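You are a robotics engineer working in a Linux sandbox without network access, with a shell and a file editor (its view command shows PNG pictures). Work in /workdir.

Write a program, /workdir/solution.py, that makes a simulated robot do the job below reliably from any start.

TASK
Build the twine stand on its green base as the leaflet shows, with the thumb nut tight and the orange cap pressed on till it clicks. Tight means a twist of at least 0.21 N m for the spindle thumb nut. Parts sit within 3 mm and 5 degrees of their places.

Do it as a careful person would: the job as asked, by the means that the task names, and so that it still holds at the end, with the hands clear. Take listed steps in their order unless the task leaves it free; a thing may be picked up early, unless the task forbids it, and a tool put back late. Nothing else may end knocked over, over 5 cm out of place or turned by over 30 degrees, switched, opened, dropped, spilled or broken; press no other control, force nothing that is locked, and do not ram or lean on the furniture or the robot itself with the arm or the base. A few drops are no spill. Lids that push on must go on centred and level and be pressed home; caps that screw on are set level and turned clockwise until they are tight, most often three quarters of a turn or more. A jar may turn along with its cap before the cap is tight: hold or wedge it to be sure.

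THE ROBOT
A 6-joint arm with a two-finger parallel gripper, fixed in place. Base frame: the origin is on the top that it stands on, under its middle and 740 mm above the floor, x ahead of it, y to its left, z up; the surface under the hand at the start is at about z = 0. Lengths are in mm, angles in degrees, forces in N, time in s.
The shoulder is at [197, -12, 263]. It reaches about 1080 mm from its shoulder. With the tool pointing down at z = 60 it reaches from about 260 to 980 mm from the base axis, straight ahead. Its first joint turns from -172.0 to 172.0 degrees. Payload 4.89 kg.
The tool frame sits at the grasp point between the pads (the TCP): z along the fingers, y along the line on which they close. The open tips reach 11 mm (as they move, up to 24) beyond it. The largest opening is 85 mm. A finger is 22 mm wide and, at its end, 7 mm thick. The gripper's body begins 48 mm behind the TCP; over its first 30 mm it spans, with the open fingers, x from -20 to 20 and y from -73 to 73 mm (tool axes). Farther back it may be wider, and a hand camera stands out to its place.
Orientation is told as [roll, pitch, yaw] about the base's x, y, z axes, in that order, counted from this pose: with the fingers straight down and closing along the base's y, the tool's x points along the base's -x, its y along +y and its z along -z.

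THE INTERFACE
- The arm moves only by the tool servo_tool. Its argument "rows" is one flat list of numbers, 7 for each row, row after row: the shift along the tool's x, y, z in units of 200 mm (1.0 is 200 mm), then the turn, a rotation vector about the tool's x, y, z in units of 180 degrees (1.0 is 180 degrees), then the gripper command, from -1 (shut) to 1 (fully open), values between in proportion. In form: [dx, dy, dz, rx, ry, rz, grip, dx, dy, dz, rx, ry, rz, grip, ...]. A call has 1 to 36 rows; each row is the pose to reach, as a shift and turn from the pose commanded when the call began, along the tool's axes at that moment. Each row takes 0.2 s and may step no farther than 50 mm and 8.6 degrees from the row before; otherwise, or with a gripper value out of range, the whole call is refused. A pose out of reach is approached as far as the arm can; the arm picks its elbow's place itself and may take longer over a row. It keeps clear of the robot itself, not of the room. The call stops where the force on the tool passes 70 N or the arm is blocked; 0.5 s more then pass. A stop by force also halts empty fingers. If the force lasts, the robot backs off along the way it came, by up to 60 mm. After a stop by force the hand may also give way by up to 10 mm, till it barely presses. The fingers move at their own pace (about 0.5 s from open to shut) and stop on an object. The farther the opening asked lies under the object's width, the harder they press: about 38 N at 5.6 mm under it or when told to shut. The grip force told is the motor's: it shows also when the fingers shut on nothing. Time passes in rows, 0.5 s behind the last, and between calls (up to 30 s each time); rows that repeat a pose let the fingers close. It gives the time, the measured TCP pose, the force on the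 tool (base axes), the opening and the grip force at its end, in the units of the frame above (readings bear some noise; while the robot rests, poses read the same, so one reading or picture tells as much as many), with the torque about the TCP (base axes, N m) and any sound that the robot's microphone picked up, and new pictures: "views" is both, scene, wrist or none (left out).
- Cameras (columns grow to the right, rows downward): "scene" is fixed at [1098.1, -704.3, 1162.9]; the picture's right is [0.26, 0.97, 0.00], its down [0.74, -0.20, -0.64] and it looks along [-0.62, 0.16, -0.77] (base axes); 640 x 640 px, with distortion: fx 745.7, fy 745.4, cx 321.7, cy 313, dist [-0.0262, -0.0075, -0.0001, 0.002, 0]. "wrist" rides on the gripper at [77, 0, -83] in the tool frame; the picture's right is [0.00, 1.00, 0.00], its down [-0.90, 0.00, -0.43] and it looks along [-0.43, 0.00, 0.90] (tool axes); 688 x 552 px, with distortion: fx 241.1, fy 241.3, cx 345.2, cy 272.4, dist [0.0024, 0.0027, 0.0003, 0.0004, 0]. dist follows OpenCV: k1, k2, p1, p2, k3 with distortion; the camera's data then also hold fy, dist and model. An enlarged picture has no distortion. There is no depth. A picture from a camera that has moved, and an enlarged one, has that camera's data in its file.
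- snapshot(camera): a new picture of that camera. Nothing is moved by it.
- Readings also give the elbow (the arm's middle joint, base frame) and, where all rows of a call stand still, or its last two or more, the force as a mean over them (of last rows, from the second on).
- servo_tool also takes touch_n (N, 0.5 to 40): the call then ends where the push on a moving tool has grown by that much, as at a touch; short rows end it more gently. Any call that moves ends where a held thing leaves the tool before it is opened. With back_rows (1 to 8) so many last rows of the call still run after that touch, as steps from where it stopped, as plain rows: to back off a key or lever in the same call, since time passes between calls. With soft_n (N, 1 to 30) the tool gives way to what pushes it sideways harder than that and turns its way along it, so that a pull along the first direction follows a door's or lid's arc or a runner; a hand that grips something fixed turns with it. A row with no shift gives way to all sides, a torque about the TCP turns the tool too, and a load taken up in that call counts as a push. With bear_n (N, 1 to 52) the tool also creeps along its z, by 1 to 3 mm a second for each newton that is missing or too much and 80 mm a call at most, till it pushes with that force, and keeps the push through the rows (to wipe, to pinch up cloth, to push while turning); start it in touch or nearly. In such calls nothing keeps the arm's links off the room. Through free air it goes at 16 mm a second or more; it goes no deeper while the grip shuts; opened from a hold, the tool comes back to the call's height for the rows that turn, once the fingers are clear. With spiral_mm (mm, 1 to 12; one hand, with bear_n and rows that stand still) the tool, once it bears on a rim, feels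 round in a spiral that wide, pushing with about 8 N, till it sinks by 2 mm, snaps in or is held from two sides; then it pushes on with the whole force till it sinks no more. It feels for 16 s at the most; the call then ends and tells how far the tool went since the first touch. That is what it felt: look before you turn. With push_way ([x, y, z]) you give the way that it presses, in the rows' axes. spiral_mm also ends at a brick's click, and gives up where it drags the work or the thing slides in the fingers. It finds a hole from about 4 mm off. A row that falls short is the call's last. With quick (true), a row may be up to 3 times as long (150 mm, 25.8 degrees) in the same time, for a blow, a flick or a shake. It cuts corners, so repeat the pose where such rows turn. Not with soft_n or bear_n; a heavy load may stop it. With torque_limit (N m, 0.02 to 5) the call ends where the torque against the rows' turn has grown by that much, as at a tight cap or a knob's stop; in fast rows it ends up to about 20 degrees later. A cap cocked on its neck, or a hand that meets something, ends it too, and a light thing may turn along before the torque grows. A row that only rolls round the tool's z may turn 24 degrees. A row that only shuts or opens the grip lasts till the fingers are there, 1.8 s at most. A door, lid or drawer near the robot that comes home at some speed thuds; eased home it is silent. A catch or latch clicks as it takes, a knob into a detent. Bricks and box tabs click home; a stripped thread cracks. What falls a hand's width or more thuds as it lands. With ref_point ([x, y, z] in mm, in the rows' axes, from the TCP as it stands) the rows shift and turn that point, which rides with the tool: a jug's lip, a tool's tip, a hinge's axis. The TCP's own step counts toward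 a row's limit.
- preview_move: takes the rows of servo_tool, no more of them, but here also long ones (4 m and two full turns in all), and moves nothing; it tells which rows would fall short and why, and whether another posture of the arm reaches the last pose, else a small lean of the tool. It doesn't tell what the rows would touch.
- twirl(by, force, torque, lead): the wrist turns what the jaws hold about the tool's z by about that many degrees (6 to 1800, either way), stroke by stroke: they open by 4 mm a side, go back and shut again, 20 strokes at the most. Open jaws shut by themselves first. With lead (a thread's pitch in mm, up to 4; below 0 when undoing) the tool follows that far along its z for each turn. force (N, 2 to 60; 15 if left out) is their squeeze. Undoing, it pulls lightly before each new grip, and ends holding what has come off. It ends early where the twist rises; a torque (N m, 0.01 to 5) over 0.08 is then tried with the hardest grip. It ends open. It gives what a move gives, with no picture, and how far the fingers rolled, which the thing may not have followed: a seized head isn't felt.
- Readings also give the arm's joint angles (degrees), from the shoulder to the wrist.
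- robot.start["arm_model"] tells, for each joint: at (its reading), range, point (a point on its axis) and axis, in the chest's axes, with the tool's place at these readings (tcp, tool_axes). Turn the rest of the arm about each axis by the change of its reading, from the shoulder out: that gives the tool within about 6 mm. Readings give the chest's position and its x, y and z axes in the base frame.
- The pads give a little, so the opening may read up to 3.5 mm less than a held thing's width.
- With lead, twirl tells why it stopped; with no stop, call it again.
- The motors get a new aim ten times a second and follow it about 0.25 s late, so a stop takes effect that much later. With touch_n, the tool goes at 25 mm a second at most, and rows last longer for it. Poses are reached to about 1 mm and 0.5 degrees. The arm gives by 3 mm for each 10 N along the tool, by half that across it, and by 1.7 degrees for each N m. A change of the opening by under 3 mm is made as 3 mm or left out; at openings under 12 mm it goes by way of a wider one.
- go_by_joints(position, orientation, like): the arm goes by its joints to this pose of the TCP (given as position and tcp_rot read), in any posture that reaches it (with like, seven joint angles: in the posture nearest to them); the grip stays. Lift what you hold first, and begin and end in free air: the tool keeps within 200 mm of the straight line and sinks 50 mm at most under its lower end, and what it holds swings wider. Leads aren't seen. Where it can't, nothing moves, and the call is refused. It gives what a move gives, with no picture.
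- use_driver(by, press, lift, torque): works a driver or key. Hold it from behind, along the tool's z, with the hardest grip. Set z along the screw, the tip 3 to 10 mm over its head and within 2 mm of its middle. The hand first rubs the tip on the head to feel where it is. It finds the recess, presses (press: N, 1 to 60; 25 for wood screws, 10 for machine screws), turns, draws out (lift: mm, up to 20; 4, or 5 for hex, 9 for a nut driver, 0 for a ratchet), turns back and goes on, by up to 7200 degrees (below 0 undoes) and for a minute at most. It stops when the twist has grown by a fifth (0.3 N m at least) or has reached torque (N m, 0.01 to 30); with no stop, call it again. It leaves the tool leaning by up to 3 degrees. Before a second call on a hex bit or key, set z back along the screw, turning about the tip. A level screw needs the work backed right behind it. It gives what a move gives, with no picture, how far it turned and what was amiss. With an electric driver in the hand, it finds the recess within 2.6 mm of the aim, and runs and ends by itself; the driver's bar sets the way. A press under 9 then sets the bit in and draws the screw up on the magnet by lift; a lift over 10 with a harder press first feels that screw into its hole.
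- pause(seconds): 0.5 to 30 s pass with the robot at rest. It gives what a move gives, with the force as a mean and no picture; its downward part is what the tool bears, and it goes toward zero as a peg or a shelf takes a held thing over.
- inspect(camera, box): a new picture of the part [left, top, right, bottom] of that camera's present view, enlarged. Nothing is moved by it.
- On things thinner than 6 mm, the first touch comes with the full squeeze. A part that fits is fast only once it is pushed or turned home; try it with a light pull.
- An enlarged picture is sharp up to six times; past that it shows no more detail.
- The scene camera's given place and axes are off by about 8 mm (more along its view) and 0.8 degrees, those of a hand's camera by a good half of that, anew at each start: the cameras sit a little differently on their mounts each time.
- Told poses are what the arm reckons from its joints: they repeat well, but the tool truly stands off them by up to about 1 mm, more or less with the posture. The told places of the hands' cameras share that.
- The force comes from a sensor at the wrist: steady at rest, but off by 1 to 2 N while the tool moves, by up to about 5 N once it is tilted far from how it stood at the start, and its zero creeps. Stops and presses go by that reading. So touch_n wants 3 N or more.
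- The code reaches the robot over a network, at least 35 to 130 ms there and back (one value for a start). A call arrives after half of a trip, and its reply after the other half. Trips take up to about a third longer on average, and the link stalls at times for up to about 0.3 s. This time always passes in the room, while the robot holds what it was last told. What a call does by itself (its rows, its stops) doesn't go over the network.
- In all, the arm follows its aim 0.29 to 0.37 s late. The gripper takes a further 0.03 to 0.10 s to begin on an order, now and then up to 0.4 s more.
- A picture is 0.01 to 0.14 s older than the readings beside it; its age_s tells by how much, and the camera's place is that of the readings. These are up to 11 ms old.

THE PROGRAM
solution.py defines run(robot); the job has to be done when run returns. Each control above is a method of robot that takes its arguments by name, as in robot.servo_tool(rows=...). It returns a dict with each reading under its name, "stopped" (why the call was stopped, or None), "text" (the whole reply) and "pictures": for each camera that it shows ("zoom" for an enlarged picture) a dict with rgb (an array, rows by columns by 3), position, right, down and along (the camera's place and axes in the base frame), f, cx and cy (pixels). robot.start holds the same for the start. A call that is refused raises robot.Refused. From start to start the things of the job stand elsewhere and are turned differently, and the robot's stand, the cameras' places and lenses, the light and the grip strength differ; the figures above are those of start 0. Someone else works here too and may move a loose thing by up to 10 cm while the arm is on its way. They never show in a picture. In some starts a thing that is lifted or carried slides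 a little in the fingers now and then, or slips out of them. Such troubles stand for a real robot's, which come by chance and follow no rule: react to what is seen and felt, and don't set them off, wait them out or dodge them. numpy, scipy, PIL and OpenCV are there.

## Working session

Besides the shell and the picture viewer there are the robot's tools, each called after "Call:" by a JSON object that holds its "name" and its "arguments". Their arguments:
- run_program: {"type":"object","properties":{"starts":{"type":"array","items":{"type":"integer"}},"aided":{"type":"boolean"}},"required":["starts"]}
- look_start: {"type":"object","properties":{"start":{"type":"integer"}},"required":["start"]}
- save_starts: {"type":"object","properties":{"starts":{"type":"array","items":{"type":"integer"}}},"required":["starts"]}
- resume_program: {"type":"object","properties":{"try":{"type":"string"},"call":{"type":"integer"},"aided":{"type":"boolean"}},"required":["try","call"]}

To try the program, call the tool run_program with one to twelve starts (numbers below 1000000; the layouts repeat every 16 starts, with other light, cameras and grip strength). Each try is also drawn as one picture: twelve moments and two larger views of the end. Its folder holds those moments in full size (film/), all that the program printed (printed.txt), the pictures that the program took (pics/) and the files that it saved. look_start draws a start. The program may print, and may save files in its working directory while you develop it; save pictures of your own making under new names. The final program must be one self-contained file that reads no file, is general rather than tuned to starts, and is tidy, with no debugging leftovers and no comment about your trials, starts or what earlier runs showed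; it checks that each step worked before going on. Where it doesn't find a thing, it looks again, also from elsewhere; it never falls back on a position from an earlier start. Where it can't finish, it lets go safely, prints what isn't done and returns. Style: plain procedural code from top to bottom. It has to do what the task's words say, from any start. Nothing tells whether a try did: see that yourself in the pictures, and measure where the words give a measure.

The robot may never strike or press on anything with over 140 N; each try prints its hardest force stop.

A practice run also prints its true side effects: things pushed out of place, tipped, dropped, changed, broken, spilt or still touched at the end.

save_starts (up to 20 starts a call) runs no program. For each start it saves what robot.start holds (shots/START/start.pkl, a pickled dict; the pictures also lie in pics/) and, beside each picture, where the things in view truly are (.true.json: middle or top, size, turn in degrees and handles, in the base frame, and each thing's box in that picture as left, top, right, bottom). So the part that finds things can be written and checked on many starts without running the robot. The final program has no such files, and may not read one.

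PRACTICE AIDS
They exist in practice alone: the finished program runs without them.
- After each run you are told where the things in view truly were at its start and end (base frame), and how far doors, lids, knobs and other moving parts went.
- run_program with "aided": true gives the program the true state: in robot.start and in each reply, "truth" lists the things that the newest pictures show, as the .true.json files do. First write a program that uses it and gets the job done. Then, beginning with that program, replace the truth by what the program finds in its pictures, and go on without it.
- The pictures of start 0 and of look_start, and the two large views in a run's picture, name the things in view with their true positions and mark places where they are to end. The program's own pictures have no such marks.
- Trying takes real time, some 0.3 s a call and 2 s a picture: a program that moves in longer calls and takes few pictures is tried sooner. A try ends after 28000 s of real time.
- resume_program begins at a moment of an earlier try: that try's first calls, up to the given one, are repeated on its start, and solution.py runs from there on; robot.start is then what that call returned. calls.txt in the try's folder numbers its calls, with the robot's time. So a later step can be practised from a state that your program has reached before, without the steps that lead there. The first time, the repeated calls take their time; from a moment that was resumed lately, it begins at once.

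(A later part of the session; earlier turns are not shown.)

Call:
{"name": "run_program", "arguments": {"starts": [11,1,2,4,5,7,9,10,13,14,15,24], "aided": true}}

```text
start 11: the program ran to its end; ended at 141 s after 78 calls; force stops 0; side effects: none; picture: runs/012_start11/film.png
truly, at the start (base frame, mm): spool carrier middle [901.0, -322.0, 11.0], turned -62.0 degrees; twine spool middle [593.0, -98.0, 37.0], turned -17.0 degrees; centring cone middle [969.0, -28.0, 13.0], turned -36.0 degrees; square guide post middle [855.0, -67.0, 61.0], turned -3.0 degrees; guide pulley middle [685.0, -355.0, 7.0], turned 92.0 degrees; drag weight middle [746.0, -102.0, 6.0], turned 32.0 degrees; spindle thumb nut middle [923.0, -145.0, 8.0], turned 80.0 degrees; post cap middle [634.0, -351.0, 9.0], turned -83.0 degrees; clothes basket middle [315.0, 88.0, 43.0], turned 0.0 degrees; folded red t-shirt middle [184.0, -265.0, 50.0], turned 0.0 degrees
truly, at the end (base frame, mm): spool carrier middle [901.0, -322.0, 11.0], turned -62.0 degrees; twine spool middle [593.0, -98.0, 37.0], turned -17.0 degrees; centring cone middle [969.0, -28.0, 13.0], turned -36.0 degrees; square guide post middle [855.0, -67.0, 61.0], turned -3.0 degrees; guide pulley middle [685.0, -355.0, 7.0], turned 92.0 degrees; drag weight middle [746.0, -102.0, 6.0], turned 32.0 degrees; spindle thumb nut middle [923.0, -145.0, 8.0], turned 80.0 degrees; post cap middle [634.0, -351.0, 9.0], turned -83.0 degrees; drilled beech block middle [905.0, -69.0, 13.0], turned -3.0 degrees
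base [ 835. -220.    0.] 180 [ 893. -218.   34.] [ 791. -218.  122.]

start 1: the program ran to its end; ended at 141 s after 78 calls; force stops 0; side effects: none; picture: runs/012_start1/film.png
truly, at the start (base frame, mm): spool carrier middle [738.0, -58.0, 11.0], turned -54.0 degrees; twine spool middle [833.0, -50.0, 37.0], turned -88.0 degrees; centring cone middle [570.0, -105.0, 12.0], turned -46.0 degrees; square guide post middle [714.0, -328.0, 61.0], turned -180.0 degrees; guide pulley middle [548.0, -240.0, 7.0], turned -49.0 degrees; drag weight middle [849.0, -191.0, 6.0], turned -118.0 degrees; spindle thumb nut middle [618.0, -102.0, 8.0], turned 56.0 degrees; post cap middle [927.0, -278.0, 9.0], turned 131.0 degrees; medium round battery middle [382.0, -223.0, 25.0], turned -155.0 degrees
truly, at the end (base frame, mm): spool carrier middle [738.0, -58.0, 11.0], turned -54.0 degrees; twine spool middle [833.0, -50.0, 37.0], turned -88.0 degrees; centring cone middle [570.0, -105.0, 12.0], turned -46.0 degrees; square guide post middle [714.0, -328.0, 61.0], turned -180.0 degrees; guide pulley middle [548.0, -240.0, 7.0], turned -49.0 degrees; drag weight middle [849.0, -191.0, 6.0], turned -118.0 degrees; spindle thumb nut middle [618.0, -102.0, 8.0], turned 56.0 degrees; post cap middle [927.0, -278.0, 9.0], turned 131.0 degrees; drilled beech block middle [664.0, -328.0, 13.0], turned -180.0 degrees; twine stand leaflet middle [683.0, -512.0, 133.0], turned 178.0 degrees; clothes basket middle [1184.0, -487.0, 43.0], turned -180.0 degrees; folded red t-shirt middle [1315.0, -134.0, 50.0], turned -180.0 degrees; folded white t-shirt middle [1310.0, -133.0, 30.0], turned -179.0 degrees; folded blue t-shirt middle [1317.0, -138.0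, 10.0], turned 179.0 degrees
base [ 675. -195.    0.] 0 [ 612. -191.   34.] [ 714. -191.  122.]

start 2: the program ran to its end; ended at 136 s after 78 calls; force stops 0; side effects: none; picture: runs/012_start2/film.png
truly, at the start (base frame, mm): spool carrier middle [554.0, -128.0, 11.0], turned -108.0 degrees; twine spool middle [797.0, -231.0, 37.0], turned -102.0 degrees; centring cone middle [750.0, -427.0, 12.0], turned 101.0 degrees; square guide post middle [623.0, -429.0, 61.0], turned 177.0 degrees; guide pulley middle [349.0, -170.0, 7.0], turned -7.0 degrees; drag weight middle [711.0, -331.0, 6.0], turned -21.0 degrees; spindle thumb nut middle [352.0, -359.0, 8.0], turned -119.0 degrees; post cap middle [570.0, -343.0, 9.0], turned 166.0 degrees; large round battery middle [217.0, -388.0, 31.0], turned 180.0 degrees; medium round battery middle [283.0, -348.0, 25.0], turned -130.0 degrees; large round battery middle [217.0, -313.0, 31.0], turned 155.0 degrees; medium round battery middle [283.0, -273.0, 25.0], turned -155.0 degrees; large round battery middle [217.0, -238.0, 31.0], turned 130.0 degrees; battery leaflet middle [45.0, -577.0, 133.0], turned 180.0 degrees; battery case lid middle [45.0, -393.0, 43.0], turned 180.0 degrees; twine stand leaflet middle [565.0, -577.0, 133.0], turned 180.0 degrees
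truly, at the end (base frame, mm): spool carrier middle [554.0, -128.0, 11.0], turned -108.0 degrees; twine spool middle [797.0, -231.0, 37.0], turned -102.0 degrees; centring cone middle [750.0, -427.0, 12.0], turned 101.0 degrees; square guide post middle [623.0, -429.0, 61.0], turned 177.0 degrees; guide pulley middle [349.0, -170.0, 7.0], turned -7.0 degrees; drag weight middle [711.0, -331.0, 6.0], turned -21.0 degrees; spindle thumb nut middle [352.0, -359.0, 8.0], turned -119.0 degrees; post cap middle [570.0, -343.0, 9.0], turned 166.0 degrees; drilled beech block middle [573.0, -426.0, 13.0], turned 177.0 degrees; twine stand leaflet middle [565.0, -577.0, 133.0], turned 180.0 degrees; medium round battery middle [283.0, -348.0, 25.0], turned -130.0 degrees; medium round battery middle [283.0, -273.0, 25.0], turned -155.0 degrees; large round battery middle [217.0, -313.0, 31.0], turned 155.0 degrees; large round battery middle [217.0, -388.0, 31.0], turned 180.0 degrees; large round battery middle [217.0, -238.0, 31.0], turned 130.0 degrees
base [ 555. -235.    0.] 0 [ 494. -231.   34.] [ 596. -231.  122.]

start 4: the program ran to its end; ended at 132 s after 78 calls; force stops 0; side effects: none; picture: runs/012_start4/film.png
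truly, at the start (base frame, mm): spool carrier middle [307.0, -747.0, 11.0], turned 49.0 degrees; twine spool middle [493.0, -660.0, 37.0], turned -5.0 degrees; centring cone middle [248.0, -794.0, 12.0], turned -141.0 degrees; square guide post middle [195.0, -695.0, 61.0], turned 127.0 degrees; guide pulley middle [384.0, -511.0, 7.0], turned 139.0 degrees; drag weight middle [259.0, -388.0, 6.0], turned -95.0 degrees; spindle thumb nut middle [383.0, -654.0, 8.0], turned 34.0 degrees; post cap middle [60.0, -450.0, 9.0], turned 44.0 degrees; medium round battery middle [-11.0, -411.0, 25.0], turned -175.0 degrees; medium round battery middle [42.0, -358.0, 25.0], turned 160.0 degrees; large round battery middle [-33.0, -339.0, 31.0], turned 110.0 degrees; large round battery middle [-86.0, -392.0, 31.0], turned 135.0 degrees; large round battery middle [21.0, -286.0, 31.0], turned 85.0 degrees; drilled beech block middle [164.0, -656.0, 13.0], turned 127.0 degrees; twine stand leaflet middle [27.0, -772.0, 133.0], turned 135.0 degrees; battery case lid middle [-211.0, -274.0, 43.0], turned 135.0 degrees
truly, at the end (base frame, mm): spool carrier middle [307.0, -747.0, 11.0], turned 49.0 degrees; twine spool middle [493.0, -660.0, 37.0], turned -5.0 degrees; centring cone middle [248.0, -794.0, 12.0], turned -141.0 degrees; square guide post middle [195.0, -695.0, 61.0], turned 127.0 degrees; guide pulley middle [384.0, -511.0, 7.0], turned 139.0 degrees; drag weight middle [259.0, -388.0, 6.0], turned -95.0 degrees; spindle thumb nut middle [383.0, -654.0, 8.0], turned 34.0 degrees; post cap middle [60.0, -450.0, 9.0], turned 44.0 degrees; medium round battery middle [-11.0, -411.0, 25.0], turned -175.0 degrees; medium round battery middle [42.0, -358.0, 25.0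], turned 160.0 degrees; large round battery middle [-33.0, -339.0, 31.0], turned 110.0 degrees; large round battery middle [-86.0, -392.0, 31.0], turned 135.0 degrees; large round battery middle [21.0, -286.0, 31.0], turned 85.0 degrees; drilled beech block middle [164.0, -656.0, 13.0], turned 127.0 degrees; twine stand leaflet middle [27.0, -772.0, 133.0], turned 135.0 degrees; battery case lid middle [-211.0, -274.0, 43.0], turned 135.0 degrees
base [ 270. -535.    0.] 318 [ 230. -490.   34.] [ 305.8  -558.25  122.  ]

start 5: the program ran to its end; ended at 141 s after 78 calls; force stops 0; side effects: none; picture: runs/012_start5/film.png
truly, at the start (base frame, mm): spool carrier middle [865.0, -341.0, 11.0], turned -15.0 degrees; twine spool middle [882.0, -251.0, 37.0], turned -53.0 degrees; centring cone middle [465.0, -357.0, 12.0], turned 59.0 degrees; square guide post middle [712.0, -329.0, 61.0], turned 166.0 degrees; guide pulley middle [507.0, -349.0, 7.0], turned 122.0 degrees; drag weight middle [528.0, -244.0, 6.0], turned -3.0 degrees; spindle thumb nut middle [512.0, -293.0, 8.0], turned -102.0 degrees; post cap middle [934.0, -181.0, 9.0], turned 85.0 degrees; battery leaflet middle [145.0, -527.0, 133.0], turned 180.0 degrees; battery case lid middle [145.0, -343.0, 43.0], turned 180.0 degrees; large round battery middle [317.0, -338.0, 31.0], turned -180.0 degrees; large round battery middle [317.0, -263.0, 31.0], turned 155.0 degrees; medium round battery middle [383.0, -298.0, 25.0], turned -130.0 degrees
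truly, at the end (base frame, mm): spool carrier middle [865.0, -341.0, 11.0], turned -15.0 degrees; twine spool middle [882.0, -251.0, 37.0], turned -53.0 degrees; centring cone middle [465.0, -357.0, 12.0], turned 59.0 degrees; square guide post middle [712.0, -329.0, 61.0], turned 166.0 degrees; guide pulley middle [507.0, -349.0, 7.0], turned 122.0 degrees; drag weight middle [528.0, -244.0, 6.0], turned -3.0 degrees; spindle thumb nut middle [512.0, -293.0, 8.0], turned -102.0 degrees; post cap middle [934.0, -181.0, 9.0], turned 85.0 degrees; drilled beech block middle [663.0, -317.0, 13.0], turned 166.0 degrees; folded red t-shirt middle [1316.0, -135.0, 50.0], turned -180.0 degrees; folded white t-shirt middle [1311.0, -134.0, 30.0], turned -179.0 degrees; folded blue t-shirt middle [1317.0, -139.0, 10.0], turned 179.0 degrees; clothes basket middle [1185.0, -488.0, 43.0], turned 180.0 degrees
base [ 660. -190.    0.] 0 [ 603. -186.   34.] [ 705. -186.  122.]

start 7: the program ran to its end; ended at 134 s after 78 calls; force stops 0; side effects: none; picture: runs/012_start7/film.png
truly, at the start (base frame, mm): spool carrier middle [633.0, 66.0, 11.0], turned 26.0 degrees; twine spool middle [697.0, -42.0, 37.0], turned -89.0 degrees; centring cone middle [619.0, 180.0, 12.0], turned -74.0 degrees; square guide post middle [819.0, 195.0, 61.0], turned -10.0 degrees; guide pulley middle [970.0, -119.0, 7.0], turned 95.0 degrees; drag weight middle [888.0, -106.0, 6.0], turned -159.0 degrees; spindle thumb nut middle [986.0, 106.0, 8.0], turned -35.0 degrees; post cap middle [715.0, 126.0, 9.0], turned 64.0 degrees; clothes basket middle [365.0, 338.0, 43.0], turned 0.0 degrees
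truly, at the end (base frame, mm): spool carrier middle [633.0, 66.0, 11.0], turned 26.0 degrees; twine spool middle [697.0, -42.0, 37.0], turned -89.0 degrees; centring cone middle [619.0, 180.0, 12.0], turned -74.0 degrees; square guide post middle [819.0, 195.0, 61.0], turned -10.0 degrees; guide pulley middle [970.0, -119.0, 7.0], turned 95.0 degrees; drag weight middle [888.0, -106.0, 6.0], turned -159.0 degrees; spindle thumb nut middle [986.0, 106.0, 8.0], turned -35.0 degrees; post cap middle [715.0, 126.0, 9.0], turned 64.0 degrees; drilled beech block middle [868.0, 186.0, 13.0], turned -10.0 degrees; twine stand leaflet middle [933.0, 357.0, 133.0], turned 3.0 degrees; clothes basket middle [365.0, 338.0, 43.0], turned 0.0 degrees
base [885.  30.   0.] 180 [946.  33.  34.] [844.  33. 122.]

start 9: the program ran to its end; ended at 139 s after 78 calls; force stops 0; side effects: none; picture: runs/012_start9/film.png
truly, at the start (base frame, mm): spool carrier middle [858.0, -293.0, 11.0], turned 31.0 degrees; twine spool middle [876.0, -101.0, 37.0], turned 120.0 degrees; centring cone middle [760.0, -255.0, 13.0], turned -161.0 degrees; square guide post middle [628.0, -299.0, 61.0], turned -179.0 degrees; guide pulley middle [762.0, -110.0, 7.0], turned -15.0 degrees; drag weight middle [401.0, -359.0, 6.0], turned 78.0 degrees; spindle thumb nut middle [578.0, -362.0, 8.0], turned 174.0 degrees; post cap middle [899.0, -195.0, 9.0], turned -62.0 degrees; medium round battery middle [382.0, -298.0, 25.0], turned -130.0 degrees; medium round battery middle [382.0, -223.0, 25.0], turned -155.0 degrees; large round battery middle [316.0, -338.0, 31.0], turned -180.0 degrees; large round battery middle [316.0, -263.0, 31.0], turned 155.0 degrees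; drilled beech block middle [578.0, -300.0, 13.0], turned -179.0 degrees; large round battery middle [316.0, -188.0, 31.0], turned 130.0 degrees; twine stand leaflet middle [665.0, -526.0, 133.0], turned -180.0 degrees; battery case lid middle [144.0, -343.0, 43.0], turned -180.0 degrees
truly, at the end (base frame, mm): spool carrier middle [858.0, -293.0, 11.0], turned 31.0 degrees; twine spool middle [876.0, -101.0, 37.0], turned 120.0 degrees; centring cone middle [760.0, -255.0, 13.0], turned -161.0 degrees; square guide post middle [628.0, -299.0, 61.0], turned -179.0 degrees; guide pulley middle [762.0, -110.0, 7.0], turned -15.0 degrees; drag weight middle [401.0, -359.0, 6.0], turned 78.0 degrees; spindle thumb nut middle [578.0, -362.0, 8.0], turned 174.0 degrees; post cap middle [899.0, -195.0, 9.0], turned -62.0 degrees; drilled beech block middle [578.0, -300.0, 13.0], turned -179.0 degrees; twine stand leaflet middle [665.0, -526.0, 133.0], turned -180.0 degrees; clothes basket middle [1185.0, -487.0, 43.0], turned -180.0 degrees; folded white t-shirt middle [1310.0, -133.0, 30.0], turned -179.0 degrees; folded red t-shirt middle [1315.0, -134.0, 50.0], turned -180.0 degrees; folded blue t-shirt middle [1317.0, -138.0, 10.0], turned 179.0 degrees
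base [ 665. -175.    0.] 0 [ 603. -174.   34.] [ 705. -174.  122.]

start 10: the program ran to its end; ended at 139 s after 78 calls; force stops 0; side effects: none; picture: runs/012_start10/film.png
truly, at the start (base frame, mm): spool carrier middle [820.0, -70.0, 11.0], turned 174.0 degrees; twine spool middle [852.0, -324.0, 37.0], turned -29.0 degrees; centring cone middle [734.0, -223.0, 26.0], turned -37.0 degrees; square guide post middle [706.0, -322.0, 61.0], turned 177.0 degrees; guide pulley middle [529.0, -288.0, 7.0], turned 66.0 degrees; drag weight middle [597.0, -253.0, 6.0], turned -97.0 degrees; spindle thumb nut middle [487.0, -219.0, 8.0], turned 107.0 degrees; post cap middle [722.0, -391.0, 9.0], turned 176.0 degrees
truly, at the end (base frame, mm): spool carrier middle [820.0, -70.0, 11.0], turned 174.0 degrees; twine spool middle [852.0, -324.0, 37.0], turned -29.0 degrees; centring cone middle [734.0, -223.0, 26.0], turned -37.0 degrees; square guide post middle [706.0, -322.0, 61.0], turned 177.0 degrees; guide pulley middle [529.0, -288.0, 7.0], turned 66.0 degrees; drag weight middle [597.0, -253.0, 6.0], turned -97.0 degrees; spindle thumb nut middle [487.0, -219.0, 8.0], turned 107.0 degrees; post cap middle [722.0, -391.0, 9.0], turned 176.0 degrees; twine stand leaflet middle [665.0, -527.0, 133.0], turned 180.0 degrees; drilled beech block middle [656.0, -320.0, 13.0], turned 177.0 degrees; medium round battery middle [383.0, -298.0, 25.0], turned -130.0 degrees; medium round battery middle [383.0, -223.0, 25.0], turned -155.0 degrees; large round battery middle [317.0, -338.0, 31.0], turned -180.0 degrees; large round battery middle [317.0, -263.0, 31.0], turned 155.0 degrees
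base [ 660. -190.    0.] 6 [ 598. -185.   34.] [ 699.44 -174.34  122.  ]

start 13: the program ran to its end; ended at 140 s after 78 calls; force stops 0; side effects: none; picture: runs/012_start13/film.png
truly, at the start (base frame, mm): spool carrier middle [851.0, -309.0, 11.0], turned 37.0 degrees; twine spool middle [814.0, -100.0, 37.0], turned 176.0 degrees; centring cone middle [671.0, -190.0, 26.0], turned 80.0 degrees; square guide post middle [621.0, -318.0, 61.0], turned 161.0 degrees; guide pulley middle [478.0, -183.0, 7.0], turned 125.0 degrees; drag weight middle [599.0, -59.0, 6.0], turned -125.0 degrees; spindle thumb nut middle [466.0, -414.0, 8.0], turned -146.0 degrees; post cap middle [921.0, -274.0, 9.0], turned 172.0 degrees; large round battery middle [317.0, -338.0, 31.0], turned -180.0 degrees; medium round battery middle [383.0, -298.0, 25.0], turned -130.0 degrees; large round battery middle [317.0, -263.0, 31.0], turned 155.0 degrees; medium round battery middle [383.0, -223.0, 25.0], turned -155.0 degrees; large round battery middle [317.0, -188.0, 31.0], turned 130.0 degrees; battery case lid middle [145.0, -343.0, 43.0], turned 180.0 degrees; battery leaflet middle [145.0, -527.0, 133.0], turned 180.0 degrees; drilled beech block middle [573.0, -301.0, 13.0], turned 161.0 degrees
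truly, at the end (base frame, mm): spool carrier middle [851.0, -309.0, 11.0], turned 37.0 degrees; twine spool middle [814.0, -100.0, 37.0], turned 176.0 degrees; centring cone middle [671.0, -190.0, 26.0], turned 80.0 degrees; square guide post middle [621.0, -318.0, 61.0], turned 161.0 degrees; guide pulley middle [478.0, -183.0, 7.0], turned 125.0 degrees; drag weight middle [599.0, -59.0, 6.0], turned -125.0 degrees; spindle thumb nut middle [466.0, -414.0, 8.0], turned -146.0 degrees; post cap middle [921.0, -274.0, 9.0], turned 172.0 degrees; twine stand leaflet middle [745.0, -512.0, 133.0], turned -178.0 degrees; clothes basket middle [1185.0, -488.0, 43.0], turned 180.0 degrees; drilled beech block middle [573.0, -301.0, 13.0], turned 161.0 degrees; folded blue t-shirt middle [1317.0, -139.0, 10.0], turned 179.0 degrees
base [ 665. -185.    0.] 0 [ 607. -184.   34.] [ 709. -184.  122.]

start 14: the program ran to its end; ended at 142 s after 78 calls; force stops 0; side effects: none; picture: runs/012_start14/film.png
truly, at the start (base frame, mm): spool carrier middle [917.0, -279.0, 11.0], turned -27.0 degrees; twine spool middle [897.0, -107.0, 37.0], turned -159.0 degrees; centring cone middle [677.0, -91.0, 12.0], turned 63.0 degrees; square guide post middle [817.0, -341.0, 61.0], turned 157.0 degrees; guide pulley middle [588.0, -48.0, 7.0], turned 169.0 degrees; drag weight middle [491.0, -241.0, 6.0], turned 61.0 degrees; spindle thumb nut middle [513.0, -36.0, 8.0], turned -108.0 degrees; post cap middle [650.0, -344.0, 9.0], turned -123.0 degrees; medium round battery middle [382.0, -223.0, 25.0], turned -155.0 degrees; large round battery middle [316.0, -188.0, 31.0], turned 130.0 degrees; medium round battery middle [382.0, -298.0, 25.0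], turned -130.0 degrees; large round battery middle [316.0, -263.0, 31.0], turned 155.0 degrees; large round battery middle [316.0, -338.0, 31.0], turned -180.0 degrees
truly, at the end (base frame, mm): spool carrier middle [917.0, -279.0, 11.0], turned -27.0 degrees; twine spool middle [897.0, -107.0, 37.0], turned -159.0 degrees; centring cone middle [677.0, -91.0, 12.0], turned 63.0 degrees; square guide post middle [817.0, -341.0, 61.0], turned 157.0 degrees; guide pulley middle [588.0, -48.0, 7.0], turned 169.0 degrees; drag weight middle [491.0, -241.0, 6.0], turned 61.0 degrees; spindle thumb nut middle [513.0, -36.0, 8.0], turned -108.0 degrees; post cap middle [650.0, -344.0, 9.0], turned -123.0 degrees; twine stand leaflet middle [668.0, -506.0, 133.0], turned 180.0 degrees; drilled beech block middle [771.0, -321.0, 13.0], turned 157.0 degrees; medium round battery middle [382.0, -298.0, 25.0], turned -130.0 degrees; medium round battery middle [382.0, -223.0, 25.0], turned -155.0 degrees; large round battery middle [316.0, -338.0, 31.0], turned -180.0 degrees; large round battery middle [316.0, -263.0, 31.0], turned 155.0 degrees; large round battery middle [316.0, -188.0, 31.0], turned 130.0 degrees
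base [ 665. -185.    0.] 0 [ 604. -185.   34.] [ 706. -185.  122.]

start 15: the program ran to its end; ended at 139 s after 78 calls; force stops 0; side effects: none; picture: runs/012_start15/film.png
truly, at the start (base frame, mm): spool carrier middle [617.0, -14.0, 11.0], turned 34.0 degrees; twine spool middle [761.0, -263.0, 37.0], turned -66.0 degrees; centring cone middle [379.0, -105.0, 12.0], turned 176.0 degrees; square guide post middle [585.0, -322.0, 61.0], turned 179.0 degrees; guide pulley middle [673.0, -295.0, 7.0], turned -58.0 degrees; drag weight middle [495.0, -70.0, 6.0], turned -105.0 degrees; spindle thumb nut middle [339.0, -398.0, 8.0], turned -159.0 degrees; post cap middle [720.0, -100.0, 9.0], turned -15.0 degrees
truly, at the end (base frame, mm): spool carrier middle [617.0, -14.0, 11.0], turned 34.0 degrees; twine spool middle [761.0, -263.0, 37.0], turned -66.0 degrees; centring cone middle [379.0, -105.0, 12.0], turned 176.0 degrees; square guide post middle [585.0, -322.0, 61.0], turned 179.0 degrees; guide pulley middle [673.0, -295.0, 7.0], turned -58.0 degrees; drag weight middle [495.0, -70.0, 6.0], turned -105.0 degrees; post cap middle [720.0, -100.0, 9.0], turned -15.0 degrees; drilled beech block middle [535.0, -321.0, 13.0], turned 179.0 degrees; twine stand leaflet middle [652.0, -472.0, 133.0], turned -180.0 degrees; medium round battery middle [331.0, -222.0, 25.0], turned -155.0 degrees
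base [ 620. -185.    0.] 0 [ 559. -185.   34.] [ 661. -185.  122.]

start 24: the program ran to its end; ended at 135 s after 78 calls; force stops 0; side effects: none; picture: runs/012_start24/film.png
truly, at the start (base frame, mm): spool carrier middle [876.0, -190.0, 11.0], turned -118.0 degrees; twine spool middle [644.0, -66.0, 37.0], turned 88.0 degrees; centring cone middle [485.0, -111.0, 12.0], turned -89.0 degrees; square guide post middle [729.0, -325.0, 61.0], turned -179.0 degrees; guide pulley middle [509.0, -275.0, 7.0], turned -72.0 degrees; drag weight middle [458.0, -185.0, 6.0], turned 97.0 degrees; spindle thumb nut middle [511.0, -14.0, 8.0], turned -19.0 degrees; post cap middle [654.0, -261.0, 9.0], turned -7.0 degrees; large round battery middle [317.0, -338.0, 31.0], turned -180.0 degrees; medium round battery middle [383.0, -298.0, 25.0], turned -130.0 degrees; large round battery middle [317.0, -263.0, 31.0], turned 155.0 degrees; twine stand leaflet middle [603.0, -483.0, 133.0], turned -179.0 degrees; medium round battery middle [383.0, -223.0, 25.0], turned -155.0 degrees; large round battery middle [317.0, -188.0, 31.0], turned 130.0 degrees; battery leaflet middle [145.0, -527.0, 133.0], turned 180.0 degrees; battery case lid middle [145.0, -343.0, 43.0], turned 180.0 degrees
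truly, at the end (base frame, mm): spool carrier middle [876.0, -190.0, 11.0], turned -118.0 degrees; twine spool middle [644.0, -66.0, 37.0], turned 88.0 degrees; centring cone middle [485.0, -111.0, 12.0], turned -89.0 degrees; square guide post middle [729.0, -325.0, 61.0], turned -179.0 degrees; guide pulley middle [509.0, -275.0, 7.0], turned -72.0 degrees; drag weight middle [458.0, -185.0, 6.0], turned 97.0 degrees; spindle thumb nut middle [511.0, -14.0, 8.0], turned -19.0 degrees; post cap middle [654.0, -261.0, 9.0], turned -7.0 degrees; drilled beech block middle [679.0, -326.0, 13.0], turned -179.0 degrees; twine stand leaflet middle [603.0, -483.0, 133.0], turned -179.0 degrees; medium round battery middle [383.0, -298.0, 25.0], turned -130.0 degrees; medium round battery middle [383.0, -223.0, 25.0], turned -155.0 degrees; large round battery middle [317.0, -263.0, 31.0], turned 155.0 degrees; large round battery middle [317.0, -188.0, 31.0], turned 130.0 degrees; large round battery middle [317.0, -338.0, 31.0], turned -180.0 degrees
base [ 665. -190.    0.] 0 [ 603. -186.   34.] [ 705. -186.  122.]
```

```bash
cd /workdir; ls -la . dev runs | head -100; cat dev/c0.py
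```

```text
.:
total 40
drwxr-xr-x  7 agent agent 4096 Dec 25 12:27 .
drwxr-xr-x 22 root  root  4096 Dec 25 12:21 ..
drwxr-xr-x  2 agent agent 4096 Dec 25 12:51 dev
-rw-r--r--  1 agent agent  631 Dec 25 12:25 mont.py
drwxr-xr-x  2 agent agent 4096 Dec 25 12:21 pics
drwxr-xr-x 26 agent agent 4096 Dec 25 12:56 runs
drwxr-xr-x 26 agent agent 4096 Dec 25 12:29 shots
-rw-r--r--  1 agent agent 7294 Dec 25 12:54 solution.py
drwxr-xr-x  3 agent agent 4096 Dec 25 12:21 start0

dev:
total 72
drwxr-xr-x 2 agent agent 4096 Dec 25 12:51 .
drwxr-xr-x 7 agent agent 4096 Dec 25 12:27 ..
-rw-r--r-- 1 agent agent 1418 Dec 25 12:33 an1.py
-rw-r--r-- 1 agent agent  668 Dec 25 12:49 an2.py
-rw-r--r-- 1 agent agent  335 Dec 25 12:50 an3.py
-rw-r--r-- 1 agent agent 4167 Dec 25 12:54 c0.py
-rw-r--r-- 1 agent agent  693 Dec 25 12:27 e1.py
-rw-r--r-- 1 agent agent 1588 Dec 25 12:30 e2.py
-rw-r--r-- 1 agent agent 1474 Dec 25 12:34 e3.py
-rw-r--r-- 1 agent agent  338 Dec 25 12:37 e4.py
-rw-r--r-- 1 agent agent 1735 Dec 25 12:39 e5.py
-rw-r--r-- 1 agent agent  418 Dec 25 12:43 e6.py
-rw-r--r-- 1 agent agent 3127 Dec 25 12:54 e7.py
-rw-r--r-- 1 agent agent  555 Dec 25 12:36 fix.py
-rw-r--r-- 1 agent agent 4287 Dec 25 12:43 lib0.py
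-rw-r--r-- 1 agent agent  946 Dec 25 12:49 v0.py

runs:
total 104
drwxr-xr-x 26 agent agent 4096 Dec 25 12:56 .
drwxr-xr-x  7 agent agent 4096 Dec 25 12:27 ..
drwxr-xr-x  4 agent agent 4096 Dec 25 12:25 002_start3
drwxr-xr-x  4 agent agent 4096 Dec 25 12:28 003_start3
drwxr-xr-x  4 agent agent 4096 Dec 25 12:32 005_start3
drwxr-xr-x  4 agent agent 4096 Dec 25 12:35 006_start3
drwxr-xr-x  3 agent agent 4096 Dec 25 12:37 007_start3
drwxr-xr-x  4 agent agent 4096 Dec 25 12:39 008_start3
drwxr-xr-x  4 agent agent 4096 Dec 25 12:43 009_start3
drwxr-xr-x  4 agent agent 4096 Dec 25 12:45 010_start3
drwxr-xr-x  4 agent agent 4096 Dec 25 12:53 011_start0
drwxr-xr-x  4 agent agent 4096 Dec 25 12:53 011_start11
drwxr-xr-x  4 agent agent 4096 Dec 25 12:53 011_start12
drwxr-xr-x  4 agent agent 4096 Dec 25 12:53 011_start6
drwxr-xr-x  4 agent agent 4096 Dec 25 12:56 012_start1
drwxr-xr-x  4 agent agent 4096 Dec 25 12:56 012_start10
drwxr-xr-x  4 agent agent 4096 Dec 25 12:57 012_start11
drwxr-xr-x  4 agent agent 4096 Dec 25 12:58 012_start13
drwxr-xr-x  4 agent agent 4096 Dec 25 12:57 012_start14
drwxr-xr-x  4 agent agent 4096 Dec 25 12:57 012_start15
drwxr-xr-x  4 agent agent 4096 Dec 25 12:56 012_start2
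drwxr-xr-x  4 agent agent 4096 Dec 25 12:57 012_start24
drwxr-xr-x  4 agent agent 4096 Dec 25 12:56 012_start4
drwxr-xr-x  4 agent agent 4096 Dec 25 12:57 012_start5
drwxr-xr-x  4 agent agent 4096 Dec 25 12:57 012_start7
drwxr-xr-x  4 agent agent 4096 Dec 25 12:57 012_start9
import numpy as np, cv2, pickle
from types import SimpleNamespace
from scipy.spatial.transform import Rotation
np.set_printoptions(precision=2,suppress=True,linewidth=160)
DOWN = np.diag([-1.0, 1.0, -1.0])
def heading(d): return np.array([np.cos(np.radians(d)), np.sin(np.radians(d)), 0.0])
def tool_axes(rot): return Rotation.from_euler("xyz", rot, degrees=True).as_matrix() @ DOWN
def arm_posture(p, rot):
    R=tool_axes(rot); W=p-242*R[:,2]; d=W[:2]-[60,0]; r=np.linalg.norm(d)
    j1=np.degrees(np.arctan2(d[1],d[0])-np.arcsin(min(134/r,1)))
    fwd,side=heading(j1),heading(j1+90)
    a=np.cross(R[:,2],side); a/=np.linalg.norm(a)
    V=W-100*a
    return j1,np.hypot((V-[60,0,0])@fwd,V[2]-263)
def note(job,r):
    job.reply=r; job.at=np.array(r['position'],float)
    rot=np.array(r['tcp_rot'],float); j=r['joint angles']
    rot[2]+=360*np.round((j[0]-j[-1]-rot[2])/360); job.rot=rot
    return r
def glide(job,p,rot,step=45,rest=0,**kw):
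    p,rot=np.array(p,float),np.array(rot,float)
    p0,r0=job.aim
    n=int(max(1,np.ceil(np.linalg.norm(p-p0)/step),np.ceil(np.abs(rot-r0).sum()/8)))
    todo=[(p0+(p-p0)*t,r0+(rot-r0)*t) for t in [*np.arange(1,n+1)/n,*[1]*rest]]
    while todo:
        batch,todo=todo[:36],todo[36:]
        R=tool_axes(job.aim[1]); rows=[]
        for q,r in batch:
            rows+=[*(q-job.aim[0])@R/200,*Rotation.from_matrix(R.T@tool_axes(r)).as_rotvec()/np.pi,job.opening/42.5-1]
        r=note(job,job.robot.servo_tool(rows=[float(x) for x in rows],**kw))
        job.aim=batch[-1]
        if r['stopped']:
            print('STOP',r['stopped']); job.aim=(job.at,job.rot); break
    if np.linalg.norm(job.at-job.aim[0])>1: job.aim=(job.at,job.rot)
    return r
def mkview(pic):
    return dict(rgb=pic['rgb'],eye=np.array(pic['position'],float),axes=np.array([pic['right'],pic['down'],pic['along']],float).T,f=np.array([pic['f'],pic.get('fy',pic['f'])]),c=np.array([pic['cx'],pic['cy']]),dist=pic.get('dist',np.zeros(5)))
def project(v,P):
    q=(np.asarray(P,float)-v['eye'])@v['axes']; z=np.maximum(q[...,2:],1)
    n=np.clip(q[...,:2]/z,-2,2); k1,k2,p1,p2,_=v['dist']; x,y=n[...,0],n[...,1]; r=x*x+y*y
    g=1+k1*r+k2*r*r
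    return np.stack([x*g+2*p1*x*y+p2*(r+2*x*x),y*g+p1*(r+2*y*y)+2*p2*x*y],-1)*v['f']+v['c']
def plan(v,img,ctr,half,res,z,border=0):
    g=np.arange(-half,half+1e-6,res); X,Y=np.meshgrid(g+ctr[0],g+ctr[1])
    uv=project(v,np.stack([X,Y,z+0*X],-1)).astype('f4')
    return cv2.remap(img,uv[...,0],uv[...,1],cv2.INTER_LINEAR,borderValue=border)
def chroma(rgb,s=1):
    L=np.log(cv2.GaussianBlur(rgb.astype('f4'),(0,0),s)+4)
    u=L[...,0]-L[...,1]; w=L[...,2]-L[...,1]
    m=(u>.12)&(w<-.12)
    return u-np.median(u[m]),w-np.median(w[m]),L[...,1]-np.median(L[...,1][m])
def coarse_base(v):
    u,w,l=chroma(v['rgb'])
    green=((u<-.5)&(w<.38)).astype('f4'); wood=((np.abs(u)<.25)&(np.abs(w)<.25)).astype('f4')
    res=5;half=1100
    G=plan(v,green,(0,0),half,res,10); Wd=plan(v,wood,(0,0),half,res,10)
    best=(0,)
    g=np.arange(-130,131,res);X,Y=np.meshgrid(g,g)
    for a in range(0,180,6):
        h=heading(a); x=np.abs(X*h[0]+Y*h[1]); y=np.abs(-X*h[1]+Y*h[0])
        k1=((x<90)&(y<45)).astype('f4'); k2=((x<120)&(y<75)&~((x<100)&(y<55))).astype('f4')
        s=cv2.filter2D(G,-1,k1/k1.sum())*cv2.filter2D(Wd,-1,k2/k2.sum())
        i,j=np.unravel_index(s.argmax(),s.shape)
        if s[i,j]>best[0]: best=(s[i,j],j*res-half,i*res-half,a)
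    return best
def swing_out(job,p,rot):
    ends=[]
    for q,r in (job.aim,(np.array(p,float),np.array(rot,float))):
        j1,_=arm_posture(q,r); W=q-242*tool_axes(r)[:,2]-[60,0,0]
        ends.append(np.r_[j1,W@heading(j1),W[2],r])
    todo=[]
    for t in np.linspace(0,1,37)[1:]:
        e=ends[0]+(ends[1]-ends[0])*t
        todo.append(([60,0,e[2]]+e[1]*heading(e[0])+134*heading(e[0]+90)+242*tool_axes(e[3:])[:,2],e[3:]))
    R=tool_axes(job.aim[1]); rows=[]
    for q,r in todo:
        rows+=[*(q-job.aim[0])@R/200,*Rotation.from_matrix(R.T@tool_axes(r)).as_rotvec()/np.pi,job.opening/42.5-1]
    r=note(job,job.robot.servo_tool(rows=[float(x) for x in rows]))
    if r['stopped']: print('STOP',r['stopped'])
    job.aim=(job.at,job.rot)
```

```bash
cd /workdir; cat dev/e7.py; cat dev/lib0.py; cat mont.py
```

```text
LOG=[];TT=[]
def hand_view(job):
    R=tool_axes(job.rot)
    return dict(eye=job.at+R@[77,0,-83],axes=R@np.array([[0,1,0],[-.903,0,-.43],[-.43,0,.903]]).T,f=np.array([241.1,241.1]),c=np.array([345.2,272.4]),dist=np.zeros(5))
def shot(job,tag,P=None,half=58):
    if P is None: r=job.robot.snapshot(camera='wrist'); pic=r['pictures']['wrist']; TT.extend(r['truth'])
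    else:
        u,v=project(hand_view(job),P); hv=half*.8
        u=np.clip(u,half,688-half);v=np.clip(v,hv,552-hv)
        pic=job.robot.inspect(camera='wrist',box=[int(u-half),int(v-hv),int(u+half),int(v+hv)])['pictures']['zoom']
    pic=dict(pic); rgb=pic['rgb']; pic['rgb']=cv2.imencode('.png',rgb)[1].tobytes()
    LOG.append(dict(tag=tag,P=P,at=job.at,rot=job.rot,pic=pic))
    return mkview(dict(pic,rgb=rgb))
def fit_yaw(p,yaw):
    j1,_=arm_posture(np.array(p,float),[0,0,yaw]); y=j1+(yaw-j1+180)%360-180
    return float(np.clip(y,j1-165,j1+165))
def view(job,xy,z,yaw,back=77):
    p=np.array([*xy[:2],z],float)+back*heading(yaw)
    while arm_posture(p,[0,0,yaw])[1]>808: p[:2]-=5*(p[:2]-[60,0])/np.linalg.norm(p[:2]-[60,0])
    glide(job,p,[0,0,fit_yaw(p,yaw)],rest=2)
def run(robot):
    job=SimpleNamespace(robot=robot,opening=85); note(job,robot.start); job.aim=(job.at,job.rot)
    _,x,y,a=coarse_base(mkview(robot.start['pictures']['scene']))
    glide(job,[*job.at[:2],max(job.at[2],340)],job.rot)
    az=np.degrees(np.arctan2(y,x))
    swing_out(job,[x*.9,y*.9,330],[0,0,az])
    view(job,(x,y),330,az); v=shot(job,'over')
    _,x,y,a=coarse_base(v); c=np.array([x,y,0.])
    z=shot(job,'overzoom',c+[0,0,30],120)
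    L=plan(z,cv2.GaussianBlur(z['rgb'][...,1].astype('f4'),(0,0),4),c,100,1,34)
    dark=[]
    for s in (1,-1):
        q=(100+s*62*heading(a)[:2]).astype(int); W=L[q[1]-14:q[1]+15,q[0]-14:q[0]+15]; i,j=np.unravel_index(W.argmin(),W.shape); dark.append((W.min(),s,q+[j-14,i-14]-100))
    _,s,q=min(dark,key=lambda t:t[0]); so=c+[*q,34]
    a=a+180*(s>0); sp=so+102*heading(a)+[0,0,88]
    print('base',c,a,so,sp)
    T={}
    for k in range(4):
        yaw=az+[0,90,-90,-160][k]
        view(job,c+60*heading(yaw),320,yaw); shot(job,'survey')
    for t in robot.snapshot(camera='scene')['truth']+robot.start['truth']+TT: T.setdefault(t['name'],t)
    for yaw in (az-120,az,az+120):
        view(job,sp,240,yaw,0); shot(job,'high',(sp+so)/2,150)
        view(job,sp,165,yaw,0); shot(job,'tip',sp)
    view(job,so,165,az+90); shot(job,'socket',so)
    view(job,so,165,az-60); shot(job,'socket',so)
    for n in ['square guide post','spool carrier','twine spool','centring cone','spindle thumb nut','guide pulley','drag weight','post cap']:
        if n not in T: print('no',n); continue
        P=np.array(T[n]['centre']); yaw=np.degrees(np.arctan2(P[1],P[0]))
        far=np.hypot(P[0]-60,P[1])>820
        glide(job,[*job.at[:2],220],job.rot)
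        view(job,P,220,yaw+(150 if far else 60))
        view(job,P,170,yaw+(150 if far else 60)); shot(job,'nadir '+n,P,130)
        view(job,P,155,yaw+(40 if far else -50),0); shot(job,'slant '+n,P,75)
    pickle.dump(dict(log=LOG,truth=T,base=(c,a,so,sp)),open('log.pkl','wb'))
import numpy as np, cv2, pickle
from scipy.spatial.transform import Rotation as Rot
DOWN=np.diag([-1.,1.,-1.])
S={}
np.set_printoptions(precision=2,suppress=True,linewidth=160)
def Rof(rpy): return Rot.from_euler('xyz',rpy,degrees=True).as_matrix()@DOWN
def yawR(y): return Rof([0,0,y])
SKIP=('joint angles','elbow','joints allow','chest')
def note(r,tag=''):
    if 'position' in r:
        S['p']=np.array(r['position'],float); S['R']=Rof(r['tcp_rot']); S['r']=r
    if tag: print(tag,'|','; '.join(l.replace('the force on the tool changed by as much as was asked; the commanded pose now lies on the row\'s line, as far along as the tool got','TOUCH') for l in r['text'].split('\n') if not l.startswith(SKIP)).replace('position','p').replace('tcp_rot','r').replace('wrist_torque','tq').replace('grip_force','gf').replace('clock','t'),'|','STOP' if r.get('stopped') else '')
    return r
def sync(): S['cp'],S['cR']=S['p'].copy(),S['R'].copy()
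def init(robot):
    S['robot']=robot; st=robot.start if 'position' in robot.start else robot.pause(seconds=.5); note(st); sync(); S['g']=float(np.clip(st['width']/42.5-1,-1,1)) if st['grip_force']<1 else -1; S['log']=[]
    if 'scene' in (robot.start.get('pictures') or {}): S['scene']=robot.start['pictures']['scene']
def G(w): return float(np.clip(w/42.5-1,-1,1))
def move(p=None,R=None,w=None,step=40,rot=8,tag='',hold=0,**kw):
    p=S['cp'] if p is None else np.array(p,float); R=S['cR'] if R is None else R
    if w is not None: S['g']=G(w)
    d=S['cR'].T@(p-S['cp']); rv=Rot.from_matrix(S['cR'].T@R).as_rotvec(degrees=True)
    n=int(max(1,np.ceil(np.linalg.norm(d)/step),np.ceil(np.linalg.norm(rv)/rot)))
    if n+hold>36:
        f=30/n
        r=move(S['cp']+(p-S['cp'])*f,S['cR']@Rot.from_rotvec(rv*f,degrees=True).as_matrix(),None,step*1.01,rot*1.01,**kw)
        if r['stopped']: return note(r,tag)
        return move(p,R,None,step,rot,tag,hold,**kw)
    rows=[]
    for i in list(range(1,n+1))+[n]*hold: rows+=list(d*i/n/200)+list(rv*i/n/180)+[S['g']]
    r=note(S['robot'].servo_tool(rows=[float(x) for x in rows],**kw),tag)
    if r['stopped'] or 'bear_n' in kw or 'soft_n' in kw: sync()
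    else: S['cp'],S['cR']=p.copy(),R.copy()
    return r
def rel(dx=0,dy=0,dz=0,**kw): return move(S['cp']+[dx,dy,dz],**kw)
def still(n=1,w=None,tag='',**kw):
    if w is not None: S['g']=G(w)
    r=note(S['robot'].servo_tool(rows=[0,0,0,0,0,0,S['g']]*n,**kw),tag)
    if r['stopped'] or 'bear_n' in kw or 'soft_n' in kw: sync()
    return r
def wristcam():
    R=S['R'];return dict(position=S['p']+R@[77,0,-83],right=R@[0,1,0],down=R@[-.903,0,-.43],along=R@[-.43,0,.903],f=241.1,cx=345.2,cy=272.4)
def proj(c,P):
    d=np.asarray(P,float)-c['position']; z=d@c['along']
    return np.stack([c['cx']+c['f']*(d@c['right'])/z,c['cy']+c['f']*(d@c['down'])/z],-1)
def zoom(P,half=58,cam='wrist',tag=''):
    if cam=='scene' and 'scene' not in S: S['scene']=S['robot'].snapshot(camera='scene')['pictures']['scene']
    c=wristcam() if cam=='wrist' else S['scene']
    W,H=(688,552) if cam=='wrist' else (640,640)
    u,v=proj(c,P); hv=half*H/W
    u=np.clip(u,half,W-half);v=np.clip(v,hv,H-hv)
    r=S['robot'].inspect(camera=cam,box=[int(u-half),int(v-hv),int(u+half),int(v+hv)])
    pic=r['pictures']['zoom']
    S['log'].append(dict(tag=tag,P=np.array(P),p=S['p'],R=S['R'],cp=S['cp'],cR=S['cR'],pic=pic,truth=r.get('truth')))
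    return pic
def truth(name,r=None):
    r=r or S['robot'].snapshot(camera='scene')
    for t in r['truth']:
        if name in t['name']: return t
def save():
    pickle.dump(S['log'],open('log.pkl','wb'))
def tip(w): return float(np.interp(w,[0,20,40,60,85],[24.2,24.3,22.8,19.3,11]))
def tr(r,name):
    for t in r.get('truth') or []:
        if name in t['name']: return t
def show(name):
    pic=zoom(S['p'],half=53,cam='scene',tag='s'+name); t=[t for t in S['log'][-1]['truth'] if name in t['name']]
    print('   truth',t and (t[0]['name'],t[0]['centre'],t[0]['yaw'],t[0]['tilt']))
def pick(c,dia,tipz,yaw=0,tag=''):
    z=tipz+tip(dia)
    move([c[0],c[1],215],yawR(yaw),w=dia+16)
    move([c[0],c[1],z+20],hold=1)
    move([c[0],c[1],z],touch_n=6,step=5,tag='down')
    still(1,w=0,tag='grip')
    move([c[0],c[1],215],hold=1,tag='lift')
    zoom(S['p']+[0,0,-12],half=100,tag='hand'+tag)
    return z
import sys
from PIL import Image, ImageDraw
def mont(files,out,cols=2,size=None):
    ims=[Image.open(f).convert('RGB') for f in files]
    if size: ims=[i.resize((size,int(i.height*size/i.width)),Image.LANCZOS) for i in ims]
    w=max(i.width for i in ims);h=max(i.height for i in ims)
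    rows=(len(ims)+cols-1)//cols
    M=Image.new('RGB',(w*cols,h*rows))
    for k,i in enumerate(ims):
        ImageDraw.Draw(i).text((3,3),files[k].split('/')[-1],fill=(255,255,0))
        M.paste(i,((k%cols)*w,(k//cols)*h))
    M.save(out)
if __name__=='__main__':
    mont(sys.argv[4:],sys.argv[1],int(sys.argv[2]),int(sys.argv[3]) or None)
```

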